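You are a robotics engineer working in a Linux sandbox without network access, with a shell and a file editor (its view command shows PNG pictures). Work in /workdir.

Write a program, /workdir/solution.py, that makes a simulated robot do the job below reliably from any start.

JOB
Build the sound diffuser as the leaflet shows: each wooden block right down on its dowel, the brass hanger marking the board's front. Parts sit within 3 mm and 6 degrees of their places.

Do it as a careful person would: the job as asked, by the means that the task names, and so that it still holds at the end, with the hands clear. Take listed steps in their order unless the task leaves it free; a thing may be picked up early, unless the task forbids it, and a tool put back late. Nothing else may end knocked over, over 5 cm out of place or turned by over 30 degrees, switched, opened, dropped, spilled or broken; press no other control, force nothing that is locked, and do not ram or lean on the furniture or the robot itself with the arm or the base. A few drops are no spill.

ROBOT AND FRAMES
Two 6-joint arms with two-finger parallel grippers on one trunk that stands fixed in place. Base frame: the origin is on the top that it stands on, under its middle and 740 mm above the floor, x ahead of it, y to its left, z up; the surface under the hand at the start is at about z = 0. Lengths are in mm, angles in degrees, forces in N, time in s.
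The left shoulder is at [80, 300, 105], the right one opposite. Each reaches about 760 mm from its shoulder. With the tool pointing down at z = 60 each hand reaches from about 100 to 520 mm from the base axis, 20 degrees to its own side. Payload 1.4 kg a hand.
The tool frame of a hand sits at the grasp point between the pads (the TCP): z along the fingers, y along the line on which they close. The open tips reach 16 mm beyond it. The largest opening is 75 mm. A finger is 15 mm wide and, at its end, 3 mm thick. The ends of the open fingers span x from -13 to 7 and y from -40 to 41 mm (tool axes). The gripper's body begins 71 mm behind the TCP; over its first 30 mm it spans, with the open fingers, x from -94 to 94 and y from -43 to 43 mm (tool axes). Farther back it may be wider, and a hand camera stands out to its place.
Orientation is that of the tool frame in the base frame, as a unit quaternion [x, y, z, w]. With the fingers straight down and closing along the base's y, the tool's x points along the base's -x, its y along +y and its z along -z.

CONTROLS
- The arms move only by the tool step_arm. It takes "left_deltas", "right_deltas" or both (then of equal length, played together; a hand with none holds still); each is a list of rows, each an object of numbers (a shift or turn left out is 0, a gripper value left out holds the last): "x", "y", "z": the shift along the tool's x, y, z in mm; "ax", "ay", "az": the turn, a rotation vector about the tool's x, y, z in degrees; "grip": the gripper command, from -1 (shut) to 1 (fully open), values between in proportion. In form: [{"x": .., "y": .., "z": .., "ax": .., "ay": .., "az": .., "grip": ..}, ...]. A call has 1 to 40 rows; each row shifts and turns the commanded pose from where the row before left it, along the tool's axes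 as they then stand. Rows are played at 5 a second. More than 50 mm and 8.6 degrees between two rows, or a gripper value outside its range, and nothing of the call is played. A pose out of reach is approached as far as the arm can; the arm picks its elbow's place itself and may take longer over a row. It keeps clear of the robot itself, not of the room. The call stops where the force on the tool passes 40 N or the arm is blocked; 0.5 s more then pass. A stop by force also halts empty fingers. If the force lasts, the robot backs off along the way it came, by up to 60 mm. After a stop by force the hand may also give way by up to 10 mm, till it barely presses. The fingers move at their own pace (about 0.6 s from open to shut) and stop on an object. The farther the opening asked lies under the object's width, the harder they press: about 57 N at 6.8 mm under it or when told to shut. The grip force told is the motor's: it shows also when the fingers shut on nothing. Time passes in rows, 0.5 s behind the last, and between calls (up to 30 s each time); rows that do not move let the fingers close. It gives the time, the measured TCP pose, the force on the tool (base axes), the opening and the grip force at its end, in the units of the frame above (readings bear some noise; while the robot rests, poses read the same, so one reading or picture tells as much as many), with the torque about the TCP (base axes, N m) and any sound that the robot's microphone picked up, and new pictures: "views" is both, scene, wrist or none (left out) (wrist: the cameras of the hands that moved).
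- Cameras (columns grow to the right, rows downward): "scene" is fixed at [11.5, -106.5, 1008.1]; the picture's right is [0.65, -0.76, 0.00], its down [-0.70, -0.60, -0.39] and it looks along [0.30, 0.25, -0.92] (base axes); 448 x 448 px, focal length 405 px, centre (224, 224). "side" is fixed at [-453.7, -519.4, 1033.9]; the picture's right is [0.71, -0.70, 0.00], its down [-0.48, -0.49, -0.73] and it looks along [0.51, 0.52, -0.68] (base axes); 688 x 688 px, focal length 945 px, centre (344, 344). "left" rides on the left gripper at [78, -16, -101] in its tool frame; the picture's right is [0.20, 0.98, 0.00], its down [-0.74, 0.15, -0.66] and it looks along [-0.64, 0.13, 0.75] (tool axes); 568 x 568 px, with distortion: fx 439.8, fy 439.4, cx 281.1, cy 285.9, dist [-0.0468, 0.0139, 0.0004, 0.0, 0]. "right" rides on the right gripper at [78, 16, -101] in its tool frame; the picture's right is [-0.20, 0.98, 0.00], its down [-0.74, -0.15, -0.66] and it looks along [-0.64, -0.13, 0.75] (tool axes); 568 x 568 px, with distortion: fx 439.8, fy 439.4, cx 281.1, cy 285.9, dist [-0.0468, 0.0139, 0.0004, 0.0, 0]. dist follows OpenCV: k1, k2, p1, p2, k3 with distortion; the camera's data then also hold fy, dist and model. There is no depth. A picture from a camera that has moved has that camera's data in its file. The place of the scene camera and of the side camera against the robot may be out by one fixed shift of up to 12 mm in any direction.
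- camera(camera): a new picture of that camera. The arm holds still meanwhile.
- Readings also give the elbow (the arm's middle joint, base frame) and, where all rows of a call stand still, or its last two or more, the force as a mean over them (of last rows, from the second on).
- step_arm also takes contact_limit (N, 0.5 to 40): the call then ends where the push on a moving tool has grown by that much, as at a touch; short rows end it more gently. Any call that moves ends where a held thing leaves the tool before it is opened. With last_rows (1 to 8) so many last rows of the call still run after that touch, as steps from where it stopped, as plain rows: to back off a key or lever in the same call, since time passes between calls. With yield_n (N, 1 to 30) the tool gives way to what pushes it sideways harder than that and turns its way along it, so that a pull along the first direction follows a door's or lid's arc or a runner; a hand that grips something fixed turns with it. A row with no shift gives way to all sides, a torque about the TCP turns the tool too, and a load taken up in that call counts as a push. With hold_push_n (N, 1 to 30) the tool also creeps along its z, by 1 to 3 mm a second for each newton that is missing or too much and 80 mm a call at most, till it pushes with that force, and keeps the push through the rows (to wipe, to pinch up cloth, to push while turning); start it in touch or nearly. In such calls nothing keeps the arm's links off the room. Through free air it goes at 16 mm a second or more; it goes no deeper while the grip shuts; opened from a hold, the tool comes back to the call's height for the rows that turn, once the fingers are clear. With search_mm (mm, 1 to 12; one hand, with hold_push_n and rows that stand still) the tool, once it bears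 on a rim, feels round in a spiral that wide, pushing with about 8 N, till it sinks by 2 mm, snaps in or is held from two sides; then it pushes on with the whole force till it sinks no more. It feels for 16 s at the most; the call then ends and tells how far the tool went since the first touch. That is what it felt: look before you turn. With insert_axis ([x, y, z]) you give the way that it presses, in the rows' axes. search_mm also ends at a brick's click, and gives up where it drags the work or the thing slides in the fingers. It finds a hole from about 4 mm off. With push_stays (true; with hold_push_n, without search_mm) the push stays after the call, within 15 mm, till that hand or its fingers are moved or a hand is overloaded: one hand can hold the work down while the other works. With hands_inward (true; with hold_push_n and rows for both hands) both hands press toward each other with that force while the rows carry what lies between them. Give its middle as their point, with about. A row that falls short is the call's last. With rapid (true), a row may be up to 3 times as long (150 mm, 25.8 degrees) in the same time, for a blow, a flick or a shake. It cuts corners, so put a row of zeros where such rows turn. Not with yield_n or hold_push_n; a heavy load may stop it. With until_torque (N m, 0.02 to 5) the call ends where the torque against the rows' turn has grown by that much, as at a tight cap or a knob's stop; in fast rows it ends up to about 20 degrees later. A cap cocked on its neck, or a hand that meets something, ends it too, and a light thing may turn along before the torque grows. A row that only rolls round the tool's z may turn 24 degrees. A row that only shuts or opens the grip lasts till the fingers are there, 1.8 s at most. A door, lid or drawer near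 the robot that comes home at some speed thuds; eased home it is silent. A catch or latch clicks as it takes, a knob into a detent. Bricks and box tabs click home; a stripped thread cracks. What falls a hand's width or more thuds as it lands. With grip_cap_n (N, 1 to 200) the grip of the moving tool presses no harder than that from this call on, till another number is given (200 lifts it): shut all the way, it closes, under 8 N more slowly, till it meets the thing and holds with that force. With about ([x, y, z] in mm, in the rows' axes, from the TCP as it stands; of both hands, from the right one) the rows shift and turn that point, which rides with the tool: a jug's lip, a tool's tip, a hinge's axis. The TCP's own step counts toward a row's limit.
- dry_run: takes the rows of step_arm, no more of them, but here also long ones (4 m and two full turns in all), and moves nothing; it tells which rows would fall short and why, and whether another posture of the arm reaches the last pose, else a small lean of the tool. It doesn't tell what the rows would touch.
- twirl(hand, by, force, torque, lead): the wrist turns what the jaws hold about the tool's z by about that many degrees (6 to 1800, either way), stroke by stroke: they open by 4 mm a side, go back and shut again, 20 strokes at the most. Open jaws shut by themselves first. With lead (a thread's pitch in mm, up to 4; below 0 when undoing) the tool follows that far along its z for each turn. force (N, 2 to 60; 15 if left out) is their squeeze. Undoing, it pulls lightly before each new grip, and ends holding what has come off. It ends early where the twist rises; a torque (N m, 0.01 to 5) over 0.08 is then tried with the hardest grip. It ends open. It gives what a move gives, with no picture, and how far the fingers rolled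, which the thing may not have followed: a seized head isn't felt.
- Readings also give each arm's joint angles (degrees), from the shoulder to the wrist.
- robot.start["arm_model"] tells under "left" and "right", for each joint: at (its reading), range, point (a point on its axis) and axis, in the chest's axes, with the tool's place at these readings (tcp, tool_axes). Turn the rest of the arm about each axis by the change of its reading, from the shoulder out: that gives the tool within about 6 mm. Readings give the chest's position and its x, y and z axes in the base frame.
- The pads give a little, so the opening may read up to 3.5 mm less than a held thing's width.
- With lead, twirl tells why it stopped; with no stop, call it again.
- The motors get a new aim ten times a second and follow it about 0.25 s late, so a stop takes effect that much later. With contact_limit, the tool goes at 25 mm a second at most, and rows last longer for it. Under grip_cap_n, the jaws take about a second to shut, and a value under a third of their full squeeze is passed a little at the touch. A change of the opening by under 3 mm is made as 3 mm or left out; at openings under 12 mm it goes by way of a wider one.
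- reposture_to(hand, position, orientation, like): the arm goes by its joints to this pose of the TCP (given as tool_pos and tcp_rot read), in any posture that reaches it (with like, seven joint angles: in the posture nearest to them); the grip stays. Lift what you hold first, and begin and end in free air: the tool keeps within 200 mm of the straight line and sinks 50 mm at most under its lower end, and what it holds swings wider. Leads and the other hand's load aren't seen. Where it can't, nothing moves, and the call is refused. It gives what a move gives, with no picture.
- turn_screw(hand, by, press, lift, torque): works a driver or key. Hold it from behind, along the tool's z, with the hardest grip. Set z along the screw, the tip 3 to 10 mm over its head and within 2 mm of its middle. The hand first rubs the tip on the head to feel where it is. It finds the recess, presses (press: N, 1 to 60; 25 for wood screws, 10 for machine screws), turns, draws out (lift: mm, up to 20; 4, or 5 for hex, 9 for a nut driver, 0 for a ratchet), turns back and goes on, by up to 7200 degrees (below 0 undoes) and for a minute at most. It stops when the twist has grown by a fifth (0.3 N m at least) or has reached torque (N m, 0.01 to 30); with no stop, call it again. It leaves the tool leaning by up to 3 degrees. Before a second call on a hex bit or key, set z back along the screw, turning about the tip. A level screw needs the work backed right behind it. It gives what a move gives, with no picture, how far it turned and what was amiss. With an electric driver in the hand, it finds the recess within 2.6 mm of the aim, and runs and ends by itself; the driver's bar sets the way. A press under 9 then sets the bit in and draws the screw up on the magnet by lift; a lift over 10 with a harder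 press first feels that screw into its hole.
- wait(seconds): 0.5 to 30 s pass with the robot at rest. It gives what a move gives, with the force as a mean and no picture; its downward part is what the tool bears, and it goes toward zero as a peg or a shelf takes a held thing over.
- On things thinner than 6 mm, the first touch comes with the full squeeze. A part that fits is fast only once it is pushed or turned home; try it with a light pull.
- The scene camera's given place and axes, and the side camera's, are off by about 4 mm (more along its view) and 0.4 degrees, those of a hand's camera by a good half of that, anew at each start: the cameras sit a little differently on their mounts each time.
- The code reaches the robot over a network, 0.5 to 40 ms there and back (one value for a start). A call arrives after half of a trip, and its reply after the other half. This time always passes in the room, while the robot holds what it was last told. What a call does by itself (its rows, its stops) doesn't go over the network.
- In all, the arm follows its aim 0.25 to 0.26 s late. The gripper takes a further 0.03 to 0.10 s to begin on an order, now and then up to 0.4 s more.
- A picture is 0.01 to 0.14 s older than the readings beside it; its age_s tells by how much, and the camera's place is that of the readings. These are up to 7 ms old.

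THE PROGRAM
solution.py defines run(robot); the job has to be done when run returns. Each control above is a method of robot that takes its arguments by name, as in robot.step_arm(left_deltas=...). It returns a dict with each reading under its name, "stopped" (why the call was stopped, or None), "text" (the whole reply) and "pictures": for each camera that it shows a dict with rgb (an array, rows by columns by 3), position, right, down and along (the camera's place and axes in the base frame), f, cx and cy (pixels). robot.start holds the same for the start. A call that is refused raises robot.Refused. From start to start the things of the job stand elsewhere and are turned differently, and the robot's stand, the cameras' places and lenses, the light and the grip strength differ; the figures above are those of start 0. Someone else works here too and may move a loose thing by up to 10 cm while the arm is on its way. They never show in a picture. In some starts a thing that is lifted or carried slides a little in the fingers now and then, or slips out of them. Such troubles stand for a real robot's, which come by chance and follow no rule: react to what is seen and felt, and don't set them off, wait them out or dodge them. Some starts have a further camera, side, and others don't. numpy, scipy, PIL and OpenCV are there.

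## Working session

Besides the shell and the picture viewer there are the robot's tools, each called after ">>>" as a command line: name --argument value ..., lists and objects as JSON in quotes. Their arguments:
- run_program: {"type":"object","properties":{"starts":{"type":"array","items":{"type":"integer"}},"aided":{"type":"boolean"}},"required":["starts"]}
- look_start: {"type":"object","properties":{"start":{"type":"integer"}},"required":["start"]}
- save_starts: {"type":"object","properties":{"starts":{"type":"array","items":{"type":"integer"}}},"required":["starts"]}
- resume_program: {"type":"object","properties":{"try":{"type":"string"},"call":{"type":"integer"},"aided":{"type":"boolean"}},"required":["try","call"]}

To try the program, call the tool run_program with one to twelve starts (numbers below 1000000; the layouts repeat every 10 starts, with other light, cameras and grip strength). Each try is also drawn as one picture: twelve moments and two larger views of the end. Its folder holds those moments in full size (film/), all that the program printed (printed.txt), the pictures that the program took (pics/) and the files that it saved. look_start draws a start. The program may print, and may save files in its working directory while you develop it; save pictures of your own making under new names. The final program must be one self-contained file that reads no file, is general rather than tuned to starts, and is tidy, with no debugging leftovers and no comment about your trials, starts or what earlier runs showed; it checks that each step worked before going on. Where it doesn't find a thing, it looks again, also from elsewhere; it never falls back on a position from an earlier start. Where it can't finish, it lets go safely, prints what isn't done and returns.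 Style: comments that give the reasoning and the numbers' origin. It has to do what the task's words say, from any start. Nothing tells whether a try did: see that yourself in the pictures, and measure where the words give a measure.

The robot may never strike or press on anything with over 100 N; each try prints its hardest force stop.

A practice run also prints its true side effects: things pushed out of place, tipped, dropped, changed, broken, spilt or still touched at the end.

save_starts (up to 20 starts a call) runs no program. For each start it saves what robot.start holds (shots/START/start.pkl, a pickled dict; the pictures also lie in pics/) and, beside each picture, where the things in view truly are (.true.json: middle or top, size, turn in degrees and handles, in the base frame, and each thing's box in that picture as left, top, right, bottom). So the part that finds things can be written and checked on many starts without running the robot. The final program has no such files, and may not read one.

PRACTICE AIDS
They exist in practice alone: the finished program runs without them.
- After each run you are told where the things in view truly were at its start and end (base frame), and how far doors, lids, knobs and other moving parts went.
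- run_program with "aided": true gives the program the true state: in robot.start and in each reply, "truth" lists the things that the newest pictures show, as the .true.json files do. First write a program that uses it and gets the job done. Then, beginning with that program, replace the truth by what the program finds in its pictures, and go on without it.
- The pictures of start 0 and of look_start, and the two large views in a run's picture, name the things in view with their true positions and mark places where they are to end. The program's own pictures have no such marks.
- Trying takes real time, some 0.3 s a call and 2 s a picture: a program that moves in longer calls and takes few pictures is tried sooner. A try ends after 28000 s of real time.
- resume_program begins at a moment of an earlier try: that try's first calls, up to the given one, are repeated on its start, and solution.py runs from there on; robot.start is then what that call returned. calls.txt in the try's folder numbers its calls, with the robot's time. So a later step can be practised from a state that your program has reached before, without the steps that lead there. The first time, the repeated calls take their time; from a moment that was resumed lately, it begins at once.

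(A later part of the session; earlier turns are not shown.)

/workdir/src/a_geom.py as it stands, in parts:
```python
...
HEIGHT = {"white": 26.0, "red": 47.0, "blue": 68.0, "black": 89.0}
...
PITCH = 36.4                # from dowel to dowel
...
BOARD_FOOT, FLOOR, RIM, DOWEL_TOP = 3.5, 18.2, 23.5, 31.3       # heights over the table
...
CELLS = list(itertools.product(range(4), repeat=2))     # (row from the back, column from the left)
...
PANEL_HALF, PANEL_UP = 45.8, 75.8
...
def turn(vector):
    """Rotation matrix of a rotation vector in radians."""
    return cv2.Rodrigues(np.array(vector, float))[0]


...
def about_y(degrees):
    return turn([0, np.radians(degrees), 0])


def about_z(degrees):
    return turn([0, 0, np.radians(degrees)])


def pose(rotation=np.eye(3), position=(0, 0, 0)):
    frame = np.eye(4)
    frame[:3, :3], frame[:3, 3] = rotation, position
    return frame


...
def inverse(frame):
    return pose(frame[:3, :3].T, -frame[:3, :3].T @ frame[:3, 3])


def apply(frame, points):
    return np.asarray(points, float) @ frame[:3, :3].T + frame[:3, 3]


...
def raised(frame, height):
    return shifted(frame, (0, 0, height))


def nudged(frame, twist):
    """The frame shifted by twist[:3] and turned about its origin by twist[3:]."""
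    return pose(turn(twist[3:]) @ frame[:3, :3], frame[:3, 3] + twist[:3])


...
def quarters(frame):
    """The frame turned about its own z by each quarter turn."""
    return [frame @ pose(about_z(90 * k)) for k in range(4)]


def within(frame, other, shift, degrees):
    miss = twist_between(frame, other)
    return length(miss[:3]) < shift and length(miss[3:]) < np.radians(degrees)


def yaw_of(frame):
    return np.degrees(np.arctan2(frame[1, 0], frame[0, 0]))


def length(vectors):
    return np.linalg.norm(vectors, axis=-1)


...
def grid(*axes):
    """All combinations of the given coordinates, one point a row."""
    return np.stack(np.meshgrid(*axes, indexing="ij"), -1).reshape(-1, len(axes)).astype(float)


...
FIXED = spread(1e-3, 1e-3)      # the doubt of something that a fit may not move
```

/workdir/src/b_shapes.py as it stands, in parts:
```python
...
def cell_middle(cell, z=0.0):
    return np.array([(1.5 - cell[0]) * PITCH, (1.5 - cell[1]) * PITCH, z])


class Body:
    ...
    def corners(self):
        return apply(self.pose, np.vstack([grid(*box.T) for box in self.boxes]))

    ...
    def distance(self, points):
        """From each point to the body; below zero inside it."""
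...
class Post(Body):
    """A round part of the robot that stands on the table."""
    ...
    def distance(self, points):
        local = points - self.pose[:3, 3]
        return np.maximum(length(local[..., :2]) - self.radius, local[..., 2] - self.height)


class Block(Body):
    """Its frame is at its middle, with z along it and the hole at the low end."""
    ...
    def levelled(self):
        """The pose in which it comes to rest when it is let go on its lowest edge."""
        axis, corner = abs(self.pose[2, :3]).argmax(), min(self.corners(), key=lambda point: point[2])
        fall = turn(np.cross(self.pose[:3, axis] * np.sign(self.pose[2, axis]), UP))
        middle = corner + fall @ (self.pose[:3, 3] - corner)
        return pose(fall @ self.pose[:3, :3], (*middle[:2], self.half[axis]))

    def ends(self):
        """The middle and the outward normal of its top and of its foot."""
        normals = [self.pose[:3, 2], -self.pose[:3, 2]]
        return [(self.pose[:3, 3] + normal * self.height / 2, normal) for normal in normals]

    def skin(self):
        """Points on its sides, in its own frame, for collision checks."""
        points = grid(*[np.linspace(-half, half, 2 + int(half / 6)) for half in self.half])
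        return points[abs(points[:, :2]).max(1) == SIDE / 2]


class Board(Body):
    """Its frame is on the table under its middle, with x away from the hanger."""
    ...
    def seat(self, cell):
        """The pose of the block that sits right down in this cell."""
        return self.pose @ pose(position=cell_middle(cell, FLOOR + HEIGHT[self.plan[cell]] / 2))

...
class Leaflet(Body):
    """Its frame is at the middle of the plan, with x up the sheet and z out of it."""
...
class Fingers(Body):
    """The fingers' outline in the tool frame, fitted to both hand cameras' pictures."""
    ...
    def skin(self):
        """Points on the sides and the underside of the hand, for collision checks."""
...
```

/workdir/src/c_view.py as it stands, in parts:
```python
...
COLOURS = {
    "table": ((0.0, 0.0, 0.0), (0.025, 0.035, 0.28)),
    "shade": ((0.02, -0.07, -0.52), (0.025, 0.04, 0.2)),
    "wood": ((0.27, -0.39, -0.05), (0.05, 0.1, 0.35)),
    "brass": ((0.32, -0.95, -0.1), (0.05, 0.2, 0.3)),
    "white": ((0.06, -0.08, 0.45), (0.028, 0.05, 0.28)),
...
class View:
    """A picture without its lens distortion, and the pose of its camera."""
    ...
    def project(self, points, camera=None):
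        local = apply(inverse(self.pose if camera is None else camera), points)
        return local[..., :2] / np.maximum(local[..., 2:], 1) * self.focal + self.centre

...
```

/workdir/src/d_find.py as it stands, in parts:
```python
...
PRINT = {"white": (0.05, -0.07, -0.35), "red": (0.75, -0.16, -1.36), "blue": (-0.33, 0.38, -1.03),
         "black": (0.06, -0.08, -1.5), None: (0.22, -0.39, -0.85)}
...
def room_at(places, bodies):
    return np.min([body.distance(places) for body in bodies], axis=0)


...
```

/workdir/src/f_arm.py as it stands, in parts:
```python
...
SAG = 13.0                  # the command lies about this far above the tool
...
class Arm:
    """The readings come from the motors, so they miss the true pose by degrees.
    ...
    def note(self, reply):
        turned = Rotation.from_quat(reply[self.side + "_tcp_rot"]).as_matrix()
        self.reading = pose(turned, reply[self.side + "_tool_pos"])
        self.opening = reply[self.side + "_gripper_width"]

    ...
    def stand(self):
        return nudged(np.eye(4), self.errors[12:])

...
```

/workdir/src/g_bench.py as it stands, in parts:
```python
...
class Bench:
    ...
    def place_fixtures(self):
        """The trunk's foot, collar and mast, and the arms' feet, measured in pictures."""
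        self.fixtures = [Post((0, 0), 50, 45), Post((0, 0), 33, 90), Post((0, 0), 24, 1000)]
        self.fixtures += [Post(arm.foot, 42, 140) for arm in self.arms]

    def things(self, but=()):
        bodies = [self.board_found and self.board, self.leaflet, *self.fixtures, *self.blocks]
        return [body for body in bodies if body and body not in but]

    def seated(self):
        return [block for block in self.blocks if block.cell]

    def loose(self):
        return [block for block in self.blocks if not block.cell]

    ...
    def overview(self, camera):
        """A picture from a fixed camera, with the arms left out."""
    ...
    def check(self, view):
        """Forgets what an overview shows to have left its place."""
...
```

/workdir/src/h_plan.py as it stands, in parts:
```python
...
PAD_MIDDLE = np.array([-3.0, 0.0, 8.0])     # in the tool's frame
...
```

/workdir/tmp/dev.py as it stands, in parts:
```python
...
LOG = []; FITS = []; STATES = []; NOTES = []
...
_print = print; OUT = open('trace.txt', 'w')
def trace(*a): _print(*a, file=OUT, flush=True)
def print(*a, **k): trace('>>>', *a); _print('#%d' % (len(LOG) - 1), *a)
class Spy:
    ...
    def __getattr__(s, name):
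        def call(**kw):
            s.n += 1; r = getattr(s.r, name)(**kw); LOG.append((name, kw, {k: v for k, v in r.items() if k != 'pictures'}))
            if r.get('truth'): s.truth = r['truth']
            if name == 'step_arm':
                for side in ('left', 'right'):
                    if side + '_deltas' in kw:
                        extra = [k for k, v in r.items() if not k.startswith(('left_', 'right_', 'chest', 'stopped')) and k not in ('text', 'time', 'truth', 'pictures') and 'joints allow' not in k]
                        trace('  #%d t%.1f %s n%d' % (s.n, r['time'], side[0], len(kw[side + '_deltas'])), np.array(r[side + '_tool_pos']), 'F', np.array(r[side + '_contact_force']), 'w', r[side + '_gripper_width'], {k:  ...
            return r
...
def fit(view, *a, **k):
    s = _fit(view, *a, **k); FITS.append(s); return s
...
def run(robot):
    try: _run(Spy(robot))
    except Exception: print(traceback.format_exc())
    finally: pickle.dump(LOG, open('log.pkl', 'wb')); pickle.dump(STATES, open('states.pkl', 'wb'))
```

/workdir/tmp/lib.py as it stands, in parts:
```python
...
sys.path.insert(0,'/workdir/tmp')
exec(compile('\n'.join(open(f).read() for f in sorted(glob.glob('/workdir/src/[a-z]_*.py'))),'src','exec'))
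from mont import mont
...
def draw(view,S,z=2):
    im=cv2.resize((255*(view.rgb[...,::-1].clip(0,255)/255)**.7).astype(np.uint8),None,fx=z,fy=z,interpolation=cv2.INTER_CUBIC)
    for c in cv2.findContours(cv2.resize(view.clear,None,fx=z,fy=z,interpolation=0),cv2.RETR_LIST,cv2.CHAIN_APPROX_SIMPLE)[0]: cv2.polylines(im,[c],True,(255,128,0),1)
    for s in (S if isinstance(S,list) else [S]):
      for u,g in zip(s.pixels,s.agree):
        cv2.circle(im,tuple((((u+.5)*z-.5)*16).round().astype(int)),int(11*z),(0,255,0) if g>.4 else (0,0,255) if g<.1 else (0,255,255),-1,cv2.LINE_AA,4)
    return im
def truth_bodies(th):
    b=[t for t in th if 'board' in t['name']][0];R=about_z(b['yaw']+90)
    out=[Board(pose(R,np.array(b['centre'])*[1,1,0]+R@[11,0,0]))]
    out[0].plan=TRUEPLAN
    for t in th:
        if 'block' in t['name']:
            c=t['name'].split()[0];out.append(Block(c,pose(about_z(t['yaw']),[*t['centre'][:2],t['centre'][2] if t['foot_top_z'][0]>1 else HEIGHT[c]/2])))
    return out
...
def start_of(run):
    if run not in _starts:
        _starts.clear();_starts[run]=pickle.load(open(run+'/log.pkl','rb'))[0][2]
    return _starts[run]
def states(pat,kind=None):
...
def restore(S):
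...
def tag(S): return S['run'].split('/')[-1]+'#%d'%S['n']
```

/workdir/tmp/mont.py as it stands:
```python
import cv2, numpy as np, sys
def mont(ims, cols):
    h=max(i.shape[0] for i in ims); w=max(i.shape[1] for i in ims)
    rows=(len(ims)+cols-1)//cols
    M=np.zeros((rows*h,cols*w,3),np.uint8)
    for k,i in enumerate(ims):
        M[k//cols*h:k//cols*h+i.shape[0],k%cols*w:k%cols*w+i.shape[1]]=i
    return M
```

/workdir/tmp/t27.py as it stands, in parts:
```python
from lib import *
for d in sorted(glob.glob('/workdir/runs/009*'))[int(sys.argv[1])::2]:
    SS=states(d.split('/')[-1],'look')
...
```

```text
start 9: the program ran to its end; ended at 62 s after 22 calls; force stops 0; side effects: none; picture: runs/010_start9/film.png
truly, at the start (base frame, mm): diffuser board middle [366.0, 84.0, 16.0], turned -87.0 degrees; white diffuser block middle [248.0, 236.0, 13.0], turned -96.0 degrees; white diffuser block middle [210.0, -14.0, 13.0], turned -72.0 degrees; white diffuser block middle [118.0, 167.0, 13.0], turned -52.0 degrees; red diffuser block middle [128.0, -52.0, 24.0], turned -75.0 degrees; white diffuser block middle [214.0, 164.0, 13.0], turned -99.0 degrees; red diffuser block middle [181.0, 89.0, 24.0], turned -60.0 degrees; blue diffuser block middle [328.0, 288.0, 34.0], turned -84.0 degrees; red diffuser block middle [305.0, -150.0, 24.0], turned -86.0 degrees; blue diffuser block middle [391.0, 225.0, 34.0], turned -100.0 degrees; black diffuser block middle [390.0, -48.0, 45.0], turned -96.0 degrees; blue diffuser block middle [420.0, 332.0, 34.0], turned -117.0 degrees; black diffuser block middle [493.0, -116.0, 45.0], turned -105.0 degrees; blue diffuser block middle [449.0, 272.0, 34.0], turned -79.0 degrees; black diffuser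 block middle [371.0, -103.0, 45.0], turned -82.0 degrees; orange knob middle [415.0, 410.0, 9.0], turned -180.0 degrees
truly, at the end (base frame, mm): diffuser board middle [366.0, 84.0, 16.0], turned -87.0 degrees; white diffuser block middle [248.0, 236.0, 13.0], turned -96.0 degrees; white diffuser block middle [210.0, -14.0, 13.0], turned -72.0 degrees; white diffuser block middle [118.0, 167.0, 13.0], turned -52.0 degrees; red diffuser block middle [128.0, -52.0, 24.0], turned -75.0 degrees; white diffuser block middle [214.0, 164.0, 13.0], turned -99.0 degrees; red diffuser block middle [181.0, 89.0, 24.0], turned -60.0 degrees; blue diffuser block middle [328.0, 288.0, 34.0], turned -84.0 degrees; red diffuser block middle [305.0, -150.0, 24.0], turned -86.0 degrees; blue diffuser block middle [391.0, 225.0, 34.0], turned -100.0 degrees; black diffuser block middle [390.0, -48.0, 45.0], turned -96.0 degrees; blue diffuser block middle [420.0, 332.0, 34.0], turned -117.0 degrees; black diffuser block middle [493.0, -116.0, 45.0], turned -105.0 degrees; blue diffuser block middle [449.0, 272.0, 34.0], turned -79.0 degrees; black diffuser block middle [371.0, -103.0, 45.0], turned -82.0 degrees; white piano key middle [307.0, 371.0, 8.0], turned -91.0 degrees
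#20 Looking again: something has been moved
#22 Not done: blocks still to be placed: 4 white, 3 red, 4 blue, 3 black
#22 Traceback (most recent call last):
  File "solution.py", line 2054, in run
    try: _run(Spy(robot))
         ~~~~^^^^^^^^^^^^
  File "solution.py", line 1968, in run
    job.build()
    ~~~~~~~~~^^
  File "solution.py", line 1932, in build
    if self.step(troubles > 0):
       ~~~~~~~~~^^^^^^^^^^^^^^
  File "solution.py", line 1916, in step
    self.survey()
    ~~~~~~~~~~~^^
  File "solution.py", line 1775, in survey
    bench.check(scene)
    ~~~~~~~~~~~^^^^^^^
  File "solution.py", line 2002, in <lambda>
    old = getattr(cls, name); setattr(cls, name, lambda self, *a, **k: f(old, self, *a, **k))
                                                                       ~^^^^^^^^^^^^^^^^^^^^
  File "solution.py", line 2027, in _
    state(self, 'check'); FITS.clear(); was = list(self.blocks); old(self, view)
                                                                 ~~~^^^^^^^^^^^^
  File "solution.py", line 1308, in check
    groups = [[self.board, *self.seated()]] * self.board_found + [[each] for each in self.loose()]
             ~~~~~~~~~~~~~~~~~~~~~~~~~~~~~~~^~~~~~~~~~~~~~~~~~
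TypeError: can't multiply sequence by non-int of type 'numpy.bool'

start 24: the program ran to its end; ended at 76 s after 37 calls; force stops 0; side effects: none; picture: runs/010_start24/film.png
truly, at the start (base frame, mm): diffuser board middle [349.0, 94.0, 16.0], turned -89.0 degrees; white diffuser block middle [227.0, 212.0, 13.0], turned -83.0 degrees; white diffuser block middle [215.0, -39.0, 13.0], turned -90.0 degrees; white diffuser block middle [237.0, 306.0, 13.0], turned -77.0 degrees; red diffuser block middle [150.0, -73.0, 24.0], turned -95.0 degrees; white diffuser block middle [283.0, 222.0, 13.0], turned -81.0 degrees; red diffuser block middle [311.0, -51.0, 24.0], turned -85.0 degrees; blue diffuser block middle [314.0, 297.0, 34.0], turned -86.0 degrees; red diffuser block middle [272.0, -125.0, 24.0], turned -99.0 degrees; blue diffuser block middle [404.0, 227.0, 34.0], turned -90.0 degrees; black diffuser block middle [383.0, -54.0, 45.0], turned -70.0 degrees; blue diffuser block middle [418.0, 289.0, 34.0], turned -69.0 degrees; black diffuser block middle [395.0, -138.0, 45.0], turned -64.0 degrees; blue diffuser block middle [459.0, 231.0, 34.0], turned -89.0 degrees; black diffuser block middle [453.0, -31.0, 45.0], turned -125.0 degrees; orange knob middle [415.0, 410.0, 9.0], turned -180.0 degrees
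truly, at the end (base frame, mm): diffuser board middle [349.0, 94.0, 16.0], turned -89.0 degrees; white diffuser block middle [342.0, 76.0, 31.0], turned -89.0 degrees; white diffuser block middle [215.0, -39.0, 13.0], turned -90.0 degrees; white diffuser block middle [237.0, 306.0, 13.0], turned -77.0 degrees; red diffuser block middle [150.0, -73.0, 24.0], turned -95.0 degrees; white diffuser block middle [283.0, 222.0, 13.0], turned -81.0 degrees; red diffuser block middle [311.0, -51.0, 24.0], turned -85.0 degrees; blue diffuser block middle [314.0, 297.0, 34.0], turned -86.0 degrees; red diffuser block middle [272.0, -125.0, 24.0], turned -99.0 degrees; blue diffuser block middle [404.0, 227.0, 34.0], turned -90.0 degrees; black diffuser block middle [383.0, -54.0, 45.0], turned -70.0 degrees; blue diffuser block middle [418.0, 289.0, 34.0], turned -69.0 degrees; black diffuser block middle [395.0, -138.0, 45.0], turned -64.0 degrees; blue diffuser block middle [459.0, 231.0, 34.0], turned -89.0 degrees; black diffuser block middle [453.0, -31.0, 45.0], turned -125.0 degrees; white piano key middle [307.0, 371.0, 8.0], turned -91.0 degrees
#37 Not done: blocks still to be placed: 3 white, 3 red, 4 blue, 3 black
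#37 Traceback (most recent call last):
  File "solution.py", line 2054, in run
    try: _run(Spy(robot))
         ~~~~^^^^^^^^^^^^
  File "solution.py", line 1968, in run
    job.build()
    ~~~~~~~~~^^
  File "solution.py", line 1932, in build
    if self.step(troubles > 0):
       ~~~~~~~~~^^^^^^^^^^^^^^
  File "solution.py", line 1921, in step
    self.pick(move.arm, move.grasp, move.source)
    ~~~~~~~~~^^^^^^^^^^^^^^^^^^^^^^^^^^^^^^^^^^^
  File "solution.py", line 2002, in <lambda>
    old = getattr(cls, name); setattr(cls, name, lambda self, *a, **k: f(old, self, *a, **k))
                                                                       ~^^^^^^^^^^^^^^^^^^^^
  File "solution.py", line 2063, in _
    old(self, arm, grasp, source)
    ~~~^^^^^^^^^^^^^^^^^^^^^^^^^^
  File "solution.py", line 1803, in pick
    bench.check(bench.overview("scene"))
    ~~~~~~~~~~~^^^^^^^^^^^^^^^^^^^^^^^^^
  File "solution.py", line 2002, in <lambda>
    old = getattr(cls, name); setattr(cls, name, lambda self, *a, **k: f(old, self, *a, **k))
                                                                       ~^^^^^^^^^^^^^^^^^^^^
  File "solution.py", line 2027, in _
    state(self, 'check'); FITS.clear(); was = list(self.blocks); old(self, view)
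                                                                 ~~~^^^^^^^^^^^^
  File "solution.py", line 1308, in check
    groups = [[self.board, *self.seated()]] * self.board_found + [[each] for each in self.loose()]
             ~~~~~~~~~~~~~~~~~~~~~~~~~~~~~~~^~~~~~~~~~~~~~~~~~
TypeError: can't multiply sequence by non-int of type 'numpy.bool'

start 30: the program ran to its end; ended at 73 s after 25 calls; force stops 0; side effects: none; picture: runs/010_start30/film.png
truly, at the start (base frame, mm): diffuser board middle [327.0, 102.0, 16.0], turned -92.0 degrees; white diffuser block middle [221.0, 234.0, 13.0], turned -77.0 degrees; white diffuser block middle [321.0, -105.0, 13.0], turned -80.0 degrees; white diffuser block middle [146.0, 224.0, 13.0], turned -73.0 degrees; red diffuser block middle [159.0, -12.0, 24.0], turned -94.0 degrees; white diffuser block middle [315.0, 224.0, 13.0], turned -93.0 degrees; red diffuser block middle [312.0, -30.0, 24.0], turned -108.0 degrees; blue diffuser block middle [299.0, 285.0, 34.0], turned -76.0 degrees; red diffuser block middle [181.0, -68.0, 24.0], turned -93.0 degrees; blue diffuser block middle [385.0, 221.0, 34.0], turned -90.0 degrees; black diffuser block middle [376.0, -47.0, 45.0], turned -111.0 degrees; blue diffuser block middle [412.0, 322.0, 34.0], turned -63.0 degrees; black diffuser block middle [387.0, -121.0, 45.0], turned -110.0 degrees; blue diffuser block middle [448.0, 246.0, 34.0], turned -81.0 degrees; black diffuser block middle [455.0, -70.0, 45.0], turned -78.0 degrees; orange knob middle [415.0, 410.0, 9.0], turned -180.0 degrees
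truly, at the end (base frame, mm): diffuser board middle [327.0, 102.0, 16.0], turned -92.0 degrees; white diffuser block middle [212.0, 172.0, 13.0], turned -77.0 degrees; white diffuser block middle [321.0, -105.0, 13.0], turned -80.0 degrees; white diffuser block middle [146.0, 224.0, 13.0], turned -73.0 degrees; red diffuser block middle [159.0, -12.0, 24.0], turned -94.0 degrees; white diffuser block middle [315.0, 224.0, 13.0], turned -93.0 degrees; red diffuser block middle [312.0, -30.0, 24.0], turned -108.0 degrees; blue diffuser block middle [299.0, 285.0, 34.0], turned -76.0 degrees; red diffuser block middle [181.0, -68.0, 24.0], turned -93.0 degrees; blue diffuser block middle [385.0, 221.0, 34.0], turned -90.0 degrees; black diffuser block middle [376.0, -47.0, 45.0], turned -111.0 degrees; blue diffuser block middle [412.0, 322.0, 34.0], turned -63.0 degrees; black diffuser block middle [387.0, -121.0, 45.0], turned -110.0 degrees; blue diffuser block middle [448.0, 246.0, 34.0], turned -81.0 degrees; black diffuser block middle [455.0, -70.0, 45.0], turned -78.0 degrees; white piano key middle [304.0, 422.0, 8.0], turned -89.0 degrees
#19 Looking again: the white block is not where it was
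#25 Not done: blocks still to be placed: 4 white, 3 red, 4 blue, 3 black
#25 Traceback (most recent call last):
  File "solution.py", line 2054, in run
    try: _run(Spy(robot))
         ~~~~^^^^^^^^^^^^
  File "solution.py", line 1968, in run
    job.build()
    ~~~~~~~~~^^
  File "solution.py", line 1932, in build
    if self.step(troubles > 0):
       ~~~~~~~~~^^^^^^^^^^^^^^
  File "solution.py", line 1921, in step
    self.pick(move.arm, move.grasp, move.source)
    ~~~~~~~~~^^^^^^^^^^^^^^^^^^^^^^^^^^^^^^^^^^^
  File "solution.py", line 2002, in <lambda>
    old = getattr(cls, name); setattr(cls, name, lambda self, *a, **k: f(old, self, *a, **k))
                                                                       ~^^^^^^^^^^^^^^^^^^^^
  File "solution.py", line 2063, in _
    old(self, arm, grasp, source)
    ~~~^^^^^^^^^^^^^^^^^^^^^^^^^^
  File "solution.py", line 1803, in pick
    bench.check(bench.overview("scene"))
    ~~~~~~~~~~~^^^^^^^^^^^^^^^^^^^^^^^^^
  File "solution.py", line 2002, in <lambda>
    old = getattr(cls, name); setattr(cls, name, lambda self, *a, **k: f(old, self, *a, **k))
                                                                       ~^^^^^^^^^^^^^^^^^^^^
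  File "solution.py", line 2027, in _
    state(self, 'check'); FITS.clear(); was = list(self.blocks); old(self, view)
                                                                 ~~~^^^^^^^^^^^^
  File "solution.py", line 1308, in check
    groups = [[self.board, *self.seated()]] * self.board_found + [[each] for each in self.loose()]
             ~~~~~~~~~~~~~~~~~~~~~~~~~~~~~~~^~~~~~~~~~~~~~~~~~
TypeError: can't multiply sequence by non-int of type 'numpy.bool'
```

```bash
cd /workdir && rm -rf runs/010_* && python3 - <<'EOF'
s=open('src/g_bench.py').read()
s=s.replace('''        groups = [[self.board, *self.seated()]] * self.board_found + [[each] for each in self.loose()]
        for bodies in groups:''','''        groups = [[self.board, *self.seated()]] if self.board_found else []
        for bodies in groups + [[block] for block in self.loose()]:''')
open('src/g_bench.py','w').write(s)
s=open('tmp/dev.py').read()
s=s.replace("except Exception: print(traceback.format_exc())","except Exception: trace(traceback.format_exc()); print('CRASH', traceback.format_exc().splitlines()[-1])")
open('tmp/dev.py','w').write(s)
EOF
cat > tmp/mock.py <<'EOF'
# a crude stand-in for the robot, to smoke-test the logic offline:  mock.py start scenario [seed]
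import sys,os,pickle,json,time
start,scenario=int(sys.argv[1]),sys.argv[2];seed=int(sys.argv[3]) if len(sys.argv)>3 else 0
d=f'/workdir/tmp/mock/{start}_{scenario}_{seed}';os.system(f'rm -rf {d}');os.makedirs(d);os.chdir(d)
import glob
exec(compile('\n'.join(open(f).read() for f in sorted(glob.glob('/workdir/src/[a-z]_*.py'))+['/workdir/tmp/dev.py']),'src','exec'))
PLAN={(r,c):dict(K='black',R='red',B='blue',W='white')[ch] for r,row in enumerate(['KRBW','WB.K','RKWB','.WBR']) for c,ch in enumerate(row) if ch!='.'}
TABLE=np.array([125,115,85.])
def rgb(t,base=TABLE): return (base+5)*np.exp([t[0]+t[2],t[2],t[1]+t[2]])-5
class Mock:
    class Refused(Exception): pass
    def __init__(s):
        s.start=pickle.load(open(f'/workdir/shots/{start}/start.pkl','rb'));s.rng=np.random.default_rng(seed);s.t=0;s.picks=0
        th=json.load(open(glob.glob(f'/workdir/shots/{start}/pics/*scene.true.json')[0]));th=th if isinstance(th,list) else th['things']
        b=[t for t in th if 'board' in t['name']][0];R=about_z(b['yaw']+90);s.board=Board(pose(R,np.array(b['centre'])*[1,1,0]+R@[11,0,0]));s.board.plan=PLAN
        s.blocks=[Block(t['name'].split()[0],pose(about_z(t['yaw']),[*t['centre'][:2],HEIGHT[t['name'].split()[0]]/2])) for t in th if 'block' in t['name']]
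        s.leaflet=pose(about_y(-60),(560,0,65.6));s.tool={};s.width={};s.mount={};s.held={}
        for side in('left','right'):
            s.tool[side]=pose(Rotation.from_quat(s.start[side+'_tcp_rot']).as_matrix(),s.start[side+'_tool_pos']);s.width[side]=75.
            s.mount[side]=inverse(s.tool[side])@View(s.start['pictures'][side]).pose;s.held[side]=None
        s.cmd=dict(s.tool)
    def reply(s,**k):
        r=dict(time=s.t,stopped=None,text='',pictures={})
        for side,T in s.tool.items(): r.update({side+'_tool_pos':T[:3,3].tolist(),side+'_tcp_rot':Rotation.from_matrix(T[:3,:3]).as_quat().tolist(),side+'_gripper_width':s.width[side],side+'_contact_force':[0,0,0.]})
        return {**r,**k}
    def wait(s,seconds): return s.reply()
    def floor(s,k):
        c=apply(inverse(s.board.pose),k.pose[:3,3])
        return FLOOR if abs(c[:2]).max()<85 else 0
    def scatter(s,k,how,far=45):
        p0=k.pose[:2,3]
        for _ in range(999):
            R=about_z(s.rng.uniform(0,360))@about_y(dict(stand=0,lie=90,down=180,board=s.rng.uniform(70,90))[how]);p=p0+s.rng.normal(size=2)*far
            if how=='board': p=s.board.pose[:2,3]+s.rng.uniform(-50,50,2)
            k.pose=pose(R,(*p,0));k.pose=raised(k.pose,-k.corners()[:,2].min()+DOWEL_TOP*(how=='board'));o=[x for x in s.blocks if x is not k]+[s.board,Leaflet(s.leaflet),Post((0,0),90,99)]
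            if how=='board':
                while room_at(apply(k.pose,k.skin()),o).min()<0: k.pose=raised(k.pose,1)
                break
            if room_at(apply(k.pose,k.skin()),o).min()>3 and p[0]>100: break
        _print('   mock:',k.colour,how,k.pose[:3,3])
    def step_arm(s,left_deltas=None,right_deltas=None,contact_limit=None):
        side,rows=('left',left_deltas) if left_deltas is not None else ('right',right_deltas)
        if not 1<=len(rows)<=40: raise s.Refused('rows %d'%len(rows))
        for row in rows:
            v=np.array([row.get(k,0) for k in('x','y','z','ax','ay','az')],float)
            if length(v[:3])>50 or length(v[3:])>8.6 or abs(row.get('grip',0))>1: raise s.Refused('row too long')
        for row in rows:
            v=np.array([row.get(k,0) for k in('x','y','z','ax','ay','az')],float);s.t+=.2
            T=s.cmd[side]=s.cmd[side]@pose(turn(np.radians(v[3:])),v[:3]);h=s.held[side]
            if h:
                k=h[0];k.pose=T@h[1];lack=max(0,s.floor(k)-k.corners()[:,2].min()) if not h[2] else 0;T=raised(T,lack);k.pose=T@h[1]
                if k.pose[2,3]>h[3]+25:
                    h[2]=0
                    if h[4]: s.held[side]=None;s.width[side]=0;s.scatter(k,h[4]);s.tool[side]=T;return s.reply(stopped='lost')
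            s.tool[side]=T
            pts=apply(T,Fingers(s.width[side]).skin());o=[x for x in s.blocks if not(h and x is h[0])]
            gap=min(room_at(pts,o+[s.board]).min(),pts[:,2].min(),room_at(apply(h[0].pose,h[0].skin()),o).min()+1.5 if h else 9)
            if gap<-1: _print('   mock: COLLISION %.1f at t%.1f'%(gap,s.t))
            if 'grip' in row:
                w=(row['grip']+1)/2*75
                if w==0 and not h:
                    k=min(s.blocks,key=lambda k:k.distance(apply(T,PAD_MIDDLE)))
                    if k.distance(apply(T,PAD_MIDDLE))<0:
                        g=inverse(T)@k.pose;g[1,3]=0;s.picks+=1;w=34
                        s.held[side]=[k,g,1,k.pose[2,3],s.rng.choice(['lie','lie','down','board']) if 'slip' in scenario and s.picks%5==1 and s.picks<20 else None]
                        if 'board' in scenario and s.picks==6:
                            new=nudged(s.board.pose,np.r_[8,-9,0,0,0,.12])
                            for x in s.blocks:
                                if s.floor(x): x.pose=new@inverse(s.board.pose)@x.pose
                            s.board.pose=new
                        if 'move' in scenario and s.picks in(2,9): s.scatter([x for x in s.blocks if not s.floor(x) and x is not k][0],'stand',60)
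                        if 'gone' in scenario and s.picks==2: s.blocks.remove([x for x in s.blocks if x.colour=='white' and not s.floor(x) and x is not k][0])
                elif h and w>36:
                    s.held[side]=None;k=h[0];k.pose=raised(k.levelled(),s.floor(k))
                s.width[side]=w
        return s.reply()
    def camera(s,camera):
        pic=dict(s.start['pictures'][camera]);pic['dist']=None;v=View(pic)
        if camera in s.tool: v.pose=s.tool[camera]@s.mount[camera]
        Z=3;im=np.zeros((v.rgb.shape[0]*Z,v.rgb.shape[1]*Z,3),np.uint8);im[:]=TABLE
        def poly(P,c):
            if (apply(inverse(v.pose),P)[:,2]>8).all(): cv2.fillConvexPoly(im,cv2.convexHull((((v.project(P)+.5)*Z-.5).clip(-3e4,3e4)*16).round().astype(np.int32)),np.clip(c,0,255).tolist(),8,4)
        def box(F,lo,hi,c):
            for k in range(3):
                for sg,e in((-1,lo),(1,hi)):
                    P=grid(*np.array([lo,hi],float).T);P=apply(F,P[P[:,k]==e[k]]);n=F[:3,k]*sg
                    if n@(v.eye-P[0])>0: poly(P,c*(.85+.15*n[2]+.1*n[0]+.06*n[1]))
        sq=lambda h,z=0:grid((-h,h),(-h,h),(z,));paper=rgb((.05,-.05,.6));L=s.leaflet
        poly(apply(L,grid((-76,231),(-86,337),(0,))),paper);poly(apply(L,sq(PANEL_HALF)),rgb(COLOURS['wood'][0]))
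        for c in CELLS: poly(apply(L,cell_middle(c)*Leaflet.SCALE+sq(PITCH*Leaflet.SCALE/2)),rgb(PRINT[PLAN.get(c)],paper))
        B=s.board.pose;wood=rgb(COLOURS['wood'][0]);poly(apply(B,grid((-104,-80),(-13.1,13.1),(7.9,))),rgb(COLOURS['brass'][0]))
        box(B,(-81.9,-81.9,3.5),(81.9,81.9,RIM),wood*1.15);poly(apply(B,sq(73.1,RIM)),wood*.85)
        for at in(-PITCH,0,PITCH):
            for P in(grid((at-.4,at+.4),(-73,73),(FLOOR,)),grid((-73,73),(at-.4,at+.4),(FLOOR,))): poly(apply(B,P),wood*.55)
        ring=np.array([about_z(a)[:,0] for a in range(0,360,20)])
        for c in PLAN: poly(apply(B,np.vstack([cell_middle(c,FLOOR)+4*ring,cell_middle(c,DOWEL_TOP-1.5)+4*ring,cell_middle(c,DOWEL_TOP)+3*ring])),wood*1.15)
        for k in sorted(s.blocks,key=lambda k:-length((k.pose[:3,3]-v.eye)[:2])+.3*(k.corners()[:,2].min()>25)*1e3):
            c=rgb(COLOURS[k.colour][0])*1.1;box(k.pose,-k.half+.2,k.half-.2,c);m,n=k.ends()[1]
            if n@(v.eye-m)>0: poly(apply(k.pose,4.5*ring-(0,0,k.height/2)),c*.45)
        im=cv2.resize(im,None,fx=1/Z,fy=1/Z,interpolation=cv2.INTER_AREA)+s.rng.normal(size=v.rgb.shape)*1.
        pic.update(rgb=im.clip(0,255).astype(np.uint8),position=v.eye,right=v.pose[:3,0],down=v.pose[:3,1],along=v.pose[:3,2]);return s.reply(pictures={camera:pic})
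Arm.find_fingers=lambda s,v:None;SAG=0
m=Mock();t=time.time();run(m)
ok=sum(any(k.colour==c and within(k.pose,q,2,4) for k in m.blocks for q in quarters(m.board.seat(cell))) for cell,c in PLAN.items())
_print('mock end',start,scenario,seed,'seated',ok,'calls',len(LOG),'%.0fs'%(time.time()-t))
EOF
cd tmp; export OMP_NUM_THREADS=1; (timeout 570 python3 mock.py 1 slip > o0.txt 2>&1 &); timeout 570 python3 mock.py 0 moveboard 2>&1 | tail -20 | cut -c1-200; tail -20 o0.txt | cut -c1-200
```

```text
   mock: white stand [ 342.1 -113.6   13. ]
#53 Looking again: the white block is not where it was
#108 Looking again: the board is not seen where it was
#125 Looking again: the board is not seen where it was
#142 Looking again: the board is not seen where it was
   mock: red stand [ 172.3 -272.6   23.5]
#159 Looking again: the board is not seen where it was
#166 Looking again: the red block is not where it was
#178 Looking again: the red block is not where it was
#205 Looking again: the red block is not where it was
#214 Looking again: something has been moved
#248 Looking again: the red block is not where it was
#249 Not done: blocks still to be placed: 3 red, 4 blue, 3 black
mock end 0 moveboard 0 seated 4 calls 250 541s
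   mock: white lie [232.  232.2  17.5]
#24 Looking again: the block slipped out of the fingers
   mock: white board [362.5 119.6  52. ]
#105 Looking again: the block slipped out of the fingers
   mock: red lie [295.9 -97.2  17.5]
#182 Looking again: the block slipped out of the fingers
   mock: blue lie [299.  367.8  17.5]
#254 Looking again: the block slipped out of the fingers
#424 Done: every block is on its dowel.
mock end 1 slip 0 seated 14 calls 425 204s
```

```bash
cd /workdir/tmp/mock/0_moveboard_0; grep -v ' F \[' trace.txt | awk '/#108|>>> Looking again: the board/{f=1} f' | head -50 | cut -c1-190; grep -v ' F \[' trace.txt | tail -22 | cut -c1-190
```

```text
  #108 look 547 0.00 fits 5 jump [0. 0. 0. 0. 0. 0.] load 36 0.91 [-2.   0.  14.   0.   7.9  0.1]
>>> Looking again: the board is not seen where it was
  #110 look 176 0.48 fits 5 jump [ 0.1  0.4  0.1  0.  -0.   0. ] load 36 0.93 [-2.   0.  14.   0.1  7.9  0.1]
     press (4, 12) True [-0.  0.  5.  0.  0.  0.] [-0.   0.   0.4 -0.   0.  -0. ]
  #115 look 334 0.51 fits 5 jump [ 0.  0.  0.  0. -0.  0.]
     anchor red[ 260. -100.   23.] 62 0.92 [ 0.3  0.1 -0.   0.  -0.   0.1]
  #117 check _860/0.31 d81/0.93 d81/0.81 u96/0.83 u96/0.84 u93/0.81 u96/0.80 a111/0.86 a111/0.79 a111/0.80 d62/0.97 
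MOVE red[181. -68.  24.] right lean 8 lift 46 ease 15 14 (3, 3) cpu 3.7
  #119 look 303 0.58 fits 5 jump [0.3 0.4 0.1 0.  0.  0. ]
     anchor red[181. -68.  23.] 62 0.93 [-0.2 -0.  -0.   0.  -0.   0.1]
  #120 check _628/0.32 d0/0.00 d0/0.00 u96/0.83 u96/0.84 u93/0.80 u96/0.80 a111/0.86 a100/0.79 a111/0.80 d0/0.00 
  #125 look 428 0.00 fits 5 jump [0. 0. 0. 0. 0. 0.] load 36 0.91 [-1.9 -0.  14.  -0.   7.9 -0. ]
>>> Looking again: the board is not seen where it was
  #127 look 113 0.51 fits 5 jump [ 0.  -0.2  0.1 -0.  -0.  -0. ] load 36 0.93 [-1.9 -0.  14.  -0.1  7.9 -0.1]
     press (4, 12) True [-0. -0.  5.  0. -0.  0.] [-0.  -0.   0.3  0.   0.  -0. ]
  #132 look 232 0.68 fits 1 jump [-0.  -0.1 -0.1 -0.   0.1 -0. ]
     anchor red[160. -40.  23.] 62 0.93 [ 0.1 -0.3 -0.   0.  -0.  -0.1]
  #134 check _860/0.29 d81/0.82 u96/0.83 u96/0.84 u93/0.81 u96/0.80 a111/0.86 a111/0.78 a111/0.79 d62/0.97 d81/0.87 
MOVE red[ 260. -100.   24.] right lean 8 lift 46 ease 15 14 (3, 3) cpu 3.9
  #136 look 239 0.62 fits 1 jump [ 0.   0.4  0.   0.  -0.   0. ]
     anchor red[ 260. -100.   23.] 62 0.93 [ 0.4  0.1 -0.   0.  -0.   0.1]
  #137 check _824/0.30 d12/0.99 u96/0.83 u96/0.84 u93/0.81 u96/0.80 a22/0.83 a0/0.00 a111/0.81 d0/0.00 d59/0.87 
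  #142 look 452 0.00 fits 5 jump [0. 0. 0. 0. 0. 0.] load 36 0.92 [-2.  -0.  14.1 -0.   7.9 -0.1]
>>> Looking again: the board is not seen where it was
  #144 look 35 0.81 fits 1 jump [ 0.  -0.3  0.  -0.  -0.  -0. ] load 36 0.93 [-2.  -0.  14.1 -0.1  7.9 -0.1]
     press (4, 12) True [-0. -0.  5.  0. -0.  0.] [-0.  -0.   0.1 -0.   0.  -0. ]
  #149 look 121 0.86 fits 1 jump [ 0.   0.   0.2 -0.  -0.   0. ]
     anchor red[ 160. -140.   23.] 62 0.93 [ 0.2 -0.2 -0.   0.  -0.  -0.1]
  #151 check _860/0.29 d81/0.82 u96/0.83 u96/0.84 u93/0.80 u96/0.80 a111/0.86 a111/0.80 a111/0.79 d81/0.87 d81/0.95 
MOVE red[160. -40.  23.] left lean 8 lift 36 ease 15 14 (2, 0) cpu 4.2
  #153 look 494 0.53 fits 5 jump [ 0.1 -0.3 -0.4 -0.1  0.1  0. ]
     anchor red[160. -40.  24.] 81 0.94 [-0.4  0.4  0.   0.1 -0.   0.5]
  #154 check _580/0.33 d31/0.91 u96/0.82 u96/0.84 u93/0.81 u96/0.80 a111/0.86 a111/0.79 a8/0.78 d0/0.00 d81/0.96 
  #159 look 476 0.00 fits 5 jump [0. 0. 0. 0. 0. 0.] load 43 0.92 [-0.8  0.1 24.3 -0.   7.9  0.2]
>>> Looking again: the board is not seen where it was
  #161 look 321 0.00 fits 5 jump [0. 0. 0. 0. 0. 0.] load 43 0.93 [-0.9  0.1 24.4 -0.   7.9  0.3]
     press (4, 12) True [-0.  0.  5. -0. -0. -0.] [-0.   0.  -0.1 -0.   0.  -0. ]
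  #166 look 522 0.00 fits 5 jump [0. 0. 0. 0. 0. 0.]
  #166 search 0.8s ['red[180. -20.  24.]'] all
     anchor red[180. -20.  24.] 81 0.00 [0. 0. 0. 0. 0. 0.]
>>> Looking again: the red block is not where it was
  #168 check _861/0.30 d81/0.81 u96/0.82 u96/0.84 u93/0.81 u96/0.80 a111/0.86 a111/0.79 a111/0.81 d81/0.03 d81/0.82 LOST red[ 160. -139.   23.] 
  #170 look 841 0.80 fits 2 jump [ -0.3   8.    0.    0.1  -0.2 -11.3]
  #172 look 823 0.74 fits 1 jump [-1.2 -0.3 -0.7 -0.6 -0.8 -0. ] LOST black[376. -47.  45.]
  #174 look 712 0.83 fits 1 jump [-1.8  0.9  0.2  0.3 -0.2 -0. ]
LOOKOUT [ 172.1 -272.5   23.5] 1 None
LOOKOUT [376.  -47.1  44.5] 1 ('left', array([392.1,  12.8, 155.3]), -107)
  #176 look 231 0.00 fits 5 jump [0. 0. 0. 0. 0. 0.]
  #176 search 37.7s ['red[303.   6.  53.] ax[ 8.7 -4.8  0.2] stray', 'black[357. -45.  47.]'] all
LOOKOUT [323.5  -5.2  53.2] 2 ('left', array([234.9,  99.8, 126.8]), -60)
  #233 search 2.4s [] LACKING
LOOKOUT [430. -90.   0.] 1 ('right', array([ 477.5, -172.3,  155.3]), 127)
  #235 look 667 0.57 fits 5 jump [ 0.  -0.2  0.2 -0.  -0.1 -0.1] LOST black[401. -89.  49.]
  #235 search 3.3s ['black[375. -47.  45.]'] LACKING
LOOKOUT [430.  50.   0.] 1 ('right', array([497.2, -17.2, 155.3]), 144)
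  #237 look 556 0.78 fits 1 jump [-0.1  0.3  0.   0.1 -0.  -0. ]
  #237 search 2.4s [] LACKING
LOOKOUT [430. 190.   0.] 1 ('left', array([454.6, 281.8, 155.3]), -107)
  #240 look 755 0.76 fits 2 jump [-0.6 -1.3  1.9 -0.2  0.1 -0. ]
  #240 search 2.9s [] LACKING
LOOKOUT [430. 330.   0.] 1 ('left', array([347.7, 377.5, 155.3]), -30)
  #242 look 235 0.69 fits 1 jump [ 0.3 -1.1 -1.9 -0.1  0.1 -0.1]
  #242 search 2.2s [] LACKING
LOOKOUT [ 290. -230.    0.] 1 ('right', array([ 198.2, -205.4,  155.3]), -15)
  #245 look 0 0.00 fits 5 jump [0. 0. 0. 0. 0. 0.]
  #245 search 3.5s ['red[ 172. -273.   23.]'] all
MOVE red[179. -20.  23.] left lean 8 lift 36 ease 15 14 (0, 1) cpu 5.2
  #248 look 112 0.00 fits 5 jump [0. 0. 0. 0. 0. 0.]
  #248 search 0.8s ['red[277. -21.  23.]'] all
     anchor red[179. -20.  23.] 62 0.00 [0. 0. 0. 0. 0. 0.]
>>> Looking again: the red block is not where it was
>>> Not done: blocks still to be placed: 3 red, 4 blue, 3 black
```

```bash
cd /workdir; python3 - <<'EOF'
import re,glob,numpy as np
B=[];K=[]
for f in glob.glob('runs/009*/trace.txt'):
    for l in open(f):
        if ' check ' in l:
            for c,n,s in re.findall(r' ([_idua])(\d+)/([\d.]+)',l): (B if c=='_' else K).append((int(n),float(s),c))
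b=np.array([x[:2] for x in B]);print(len(b),np.percentile(b[b[:,0]>100,1],[0,1,5,25,50,95]),np.percentile(b[b[:,0]>500,1],[0,1,5,25,50,95]))
for c in 'idua':
    k=np.array([x[:2] for x in K if x[2]==c and x[0]>25]);print(c,len(k),np.percentile(k[:,1],[0.5,1,2,5,25,50]))
EOF
grep -h 'check.*LOST' runs/009_start{5,6,8,10,11,15,22,23,27,29}/trace.txt | sed 's/ [idua][0-9]*\/0\.[5-9][0-9]//g; s/ [idua][0-9]\{1\}\/0\.[0-9]*//g' | cut -c1-150
```

```text
341 [0.15  0.17  0.67  0.73  0.76  0.811] [0.15 0.17 0.67 0.73 0.76 0.81]
i 124 [0.3492 0.4306 0.6046 0.653  0.73   0.8   ]
d 374 [0.4719 0.6492 0.69   0.7465 0.82   0.86  ]
u 672 [0.3371 0.36   0.45   0.7055 0.86   0.9   ]
a 648 [0.33235 0.4194  0.5288  0.6135  0.8     0.85   ]
  #145 check _728/0.73 u89/0.29 LOST blue[451. 201.  34.] 
  #150 check _754/0.72 u96/0.36 LOST blue[452. 202.  34.] 
  #155 check _754/0.72 u96/0.33 LOST blue[452. 202.  34.] 
  #57 check _222/0.68 i42/0.30 LOST white[311. 228.  13.] 
  #139 check _723/0.68 u26/0.40 LOST blue[443. 250.  34.] 
  #36 check _738/0.78 u80/0.35 LOST blue[313. 294.  34.] 
  #122 check _862/0.77 d81/0.33 LOST red[ 95. -26.  24.] 
  #125 check _862/0.77 a79/0.33 LOST black[436. -89.  44.] 
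  #150 check _140/0.88 a50/0.27 LOST black[436. -89.  45.] 
  #155 check _172/0.87 a44/0.30 LOST black[435. -89.  44.] 
  #183 check _212/0.86 a43/0.36 LOST black[435. -89.  45.] 
  #188 check _220/0.85 a55/0.28 LOST black[435. -89.  45.] 
  #193 check _237/0.84 a59/0.34 LOST black[435. -89.  45.] 
  #87 check _546/0.73 u70/0.36 LOST blue[329. 314.  34.] 
  #112 check _92/0.85 u71/0.31 LOST blue[315. 313.  34.] 
```

```bash
cd /workdir/tmp; cat > t37.py <<'EOF'
from lib import *
import re
ims=[]
for d in sorted(glob.glob('/workdir/runs/009*')):
    ns=[int(l.split()[0][1:]) for l in open(d+'/trace.txt') if ' check ' in l and 'LOST' in l]
    if not ns or d.endswith(('24','30')): continue
    for S in states(d.split('/')[-1],'check'):
        if S['n'] not in ns: continue
        b,_,_=restore(S);v=b.overview('scene');was=list(b.blocks);b.check(v)
        for x in was:
            if x in b.blocks: continue
            y=copy.copy(x);y.doubt=FIXED;s=fit(v,FIXED,[y],(2,),b.things());im=draw(v,s,5);u=(v.project(x.pose[:3,3])*5).astype(int).clip(105,2100)
            im=im[u[1]-105:u[1]+105,u[0]-105:u[0]+105].copy();cv2.putText(im,tag(S)[9:],(2,14),0,.5,(255,255,255));ims.append(im)
            T=[t for t in truth_bodies(pickle.load(open(d+'/log.pkl','rb'))[S['n']][2]['truth'])];t=min([t for t in T[1:] if t.colour==x.colour],key=lambda t:length(t.pose[:3,3]-x.pose[:3,3]))
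            print(tag(S),x.colour,(x.pose[:2,3]-t.pose[:2,3])-(b.board.pose[:2,3]-T[0].pose[:2,3]),'yaw %.0f'%((yaw_of(x.pose)-yaw_of(t.pose)+45)%90-45))
ims+=[ims[0]*0]*(-len(ims)%8);cv2.imwrite('a.png',np.vstack([np.hstack(ims[k:k+8]) for k in range(0,len(ims),8)]))
EOF
rm -f a.png; OMP_NUM_THREADS=1 python3 t37.py
```

```text
009_start10#57 white [ 1.25 -0.81] yaw 0
009_start11#36 blue [0.25 0.24] yaw -0
009_start22#122 red [7.98 3.98] yaw 0
009_start22#150 black [-0.23 -0.44] yaw -1
009_start22#155 black [-0.98 -0.42] yaw -1
009_start22#183 black [-1.41 -0.55] yaw -1
009_start22#188 black [-1.47 -0.71] yaw 1
009_start22#193 black [-1.04 -0.66] yaw -0
009_start23#87 blue [1.76 1.25] yaw 1
009_start27#112 blue [-0.49  0.5 ] yaw -0
009_start5#145 blue [ 1.14 -0.06] yaw -1
009_start5#150 blue [2.4  0.32] yaw -1
009_start5#155 blue [2.47 0.43] yaw -1
```

View /workdir/tmp/a.png

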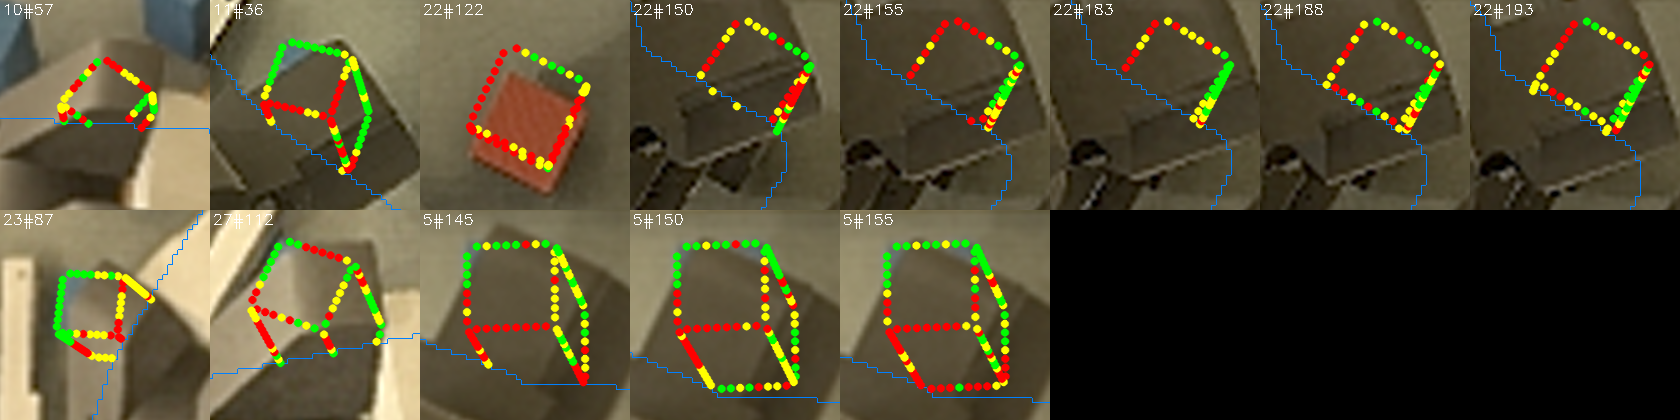

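```bash
cd /workdir/tmp; cat > t38.py <<'EOF'
from lib import *
ims=[]
for pat,n in (('009_start5',145),('009_start22',150),('009_start11',36),('009_start23',87)):
    S=[S for S in states(pat,'check') if S['n']==n][0];b,_,_=restore(S);v=b.overview('scene');im=draw(v,[],3)
    arm=min(b.arms,key=lambda a:abs(a.pose[1,3]-np.sign(a.pose[1,3])*100)+1000*(abs(abs(a.pose[1,3])-400)<15));ch=arm.chain
    links=[arm.stand@l for l in ch.links(arm.angles+arm.errors[:6])]
    P=apply(links[3],[ch.wrist,ch.wrist+65*ch.axes[4],ch.wrist-65*ch.axes[4],ch.points[3]])
    for p,c in zip(P,((0,0,255),(0,255,0),(255,0,255),(0,255,255))): cv2.circle(im,tuple((v.project(p)*3).astype(int)),5,c,-1)
    u=(v.project(P[0])*3).astype(int).clip(200,1144);ims.append(im[u[1]-200:u[1]+200,u[0]-200:u[0]+200])
print(ch.points,ch.axes,ch.wrist,ch.tool)
cv2.imwrite('a.png',np.hstack(ims))
EOF
rm -f a.png; OMP_NUM_THREADS=1 python3 t38.py
```

```text
[[ 59.9 300.1  63.9]
 [ 79.9 299.9 104.8]
 [193.9 299.2 343. ]
 [446.  297.4 351.4]
 [484.  297.2 276.6]
 [443.8 297.3 242.1]] [[ 0.    0.   -1.  ]
 [ 0.01  1.    0.  ]
 [ 0.01  1.    0.  ]
 [ 0.01  1.    0.  ]
 [ 1.   -0.01 -0.02]
 [ 0.02  0.01  1.  ]] [444.5  297.47 277.38] [[ -1.    -0.    -0.02 397.2 ]
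 [ -0.     1.    -0.01 296.5 ]
 [  0.02  -0.01  -1.   112.  ]
 [  0.     0.     0.     1.  ]]
```

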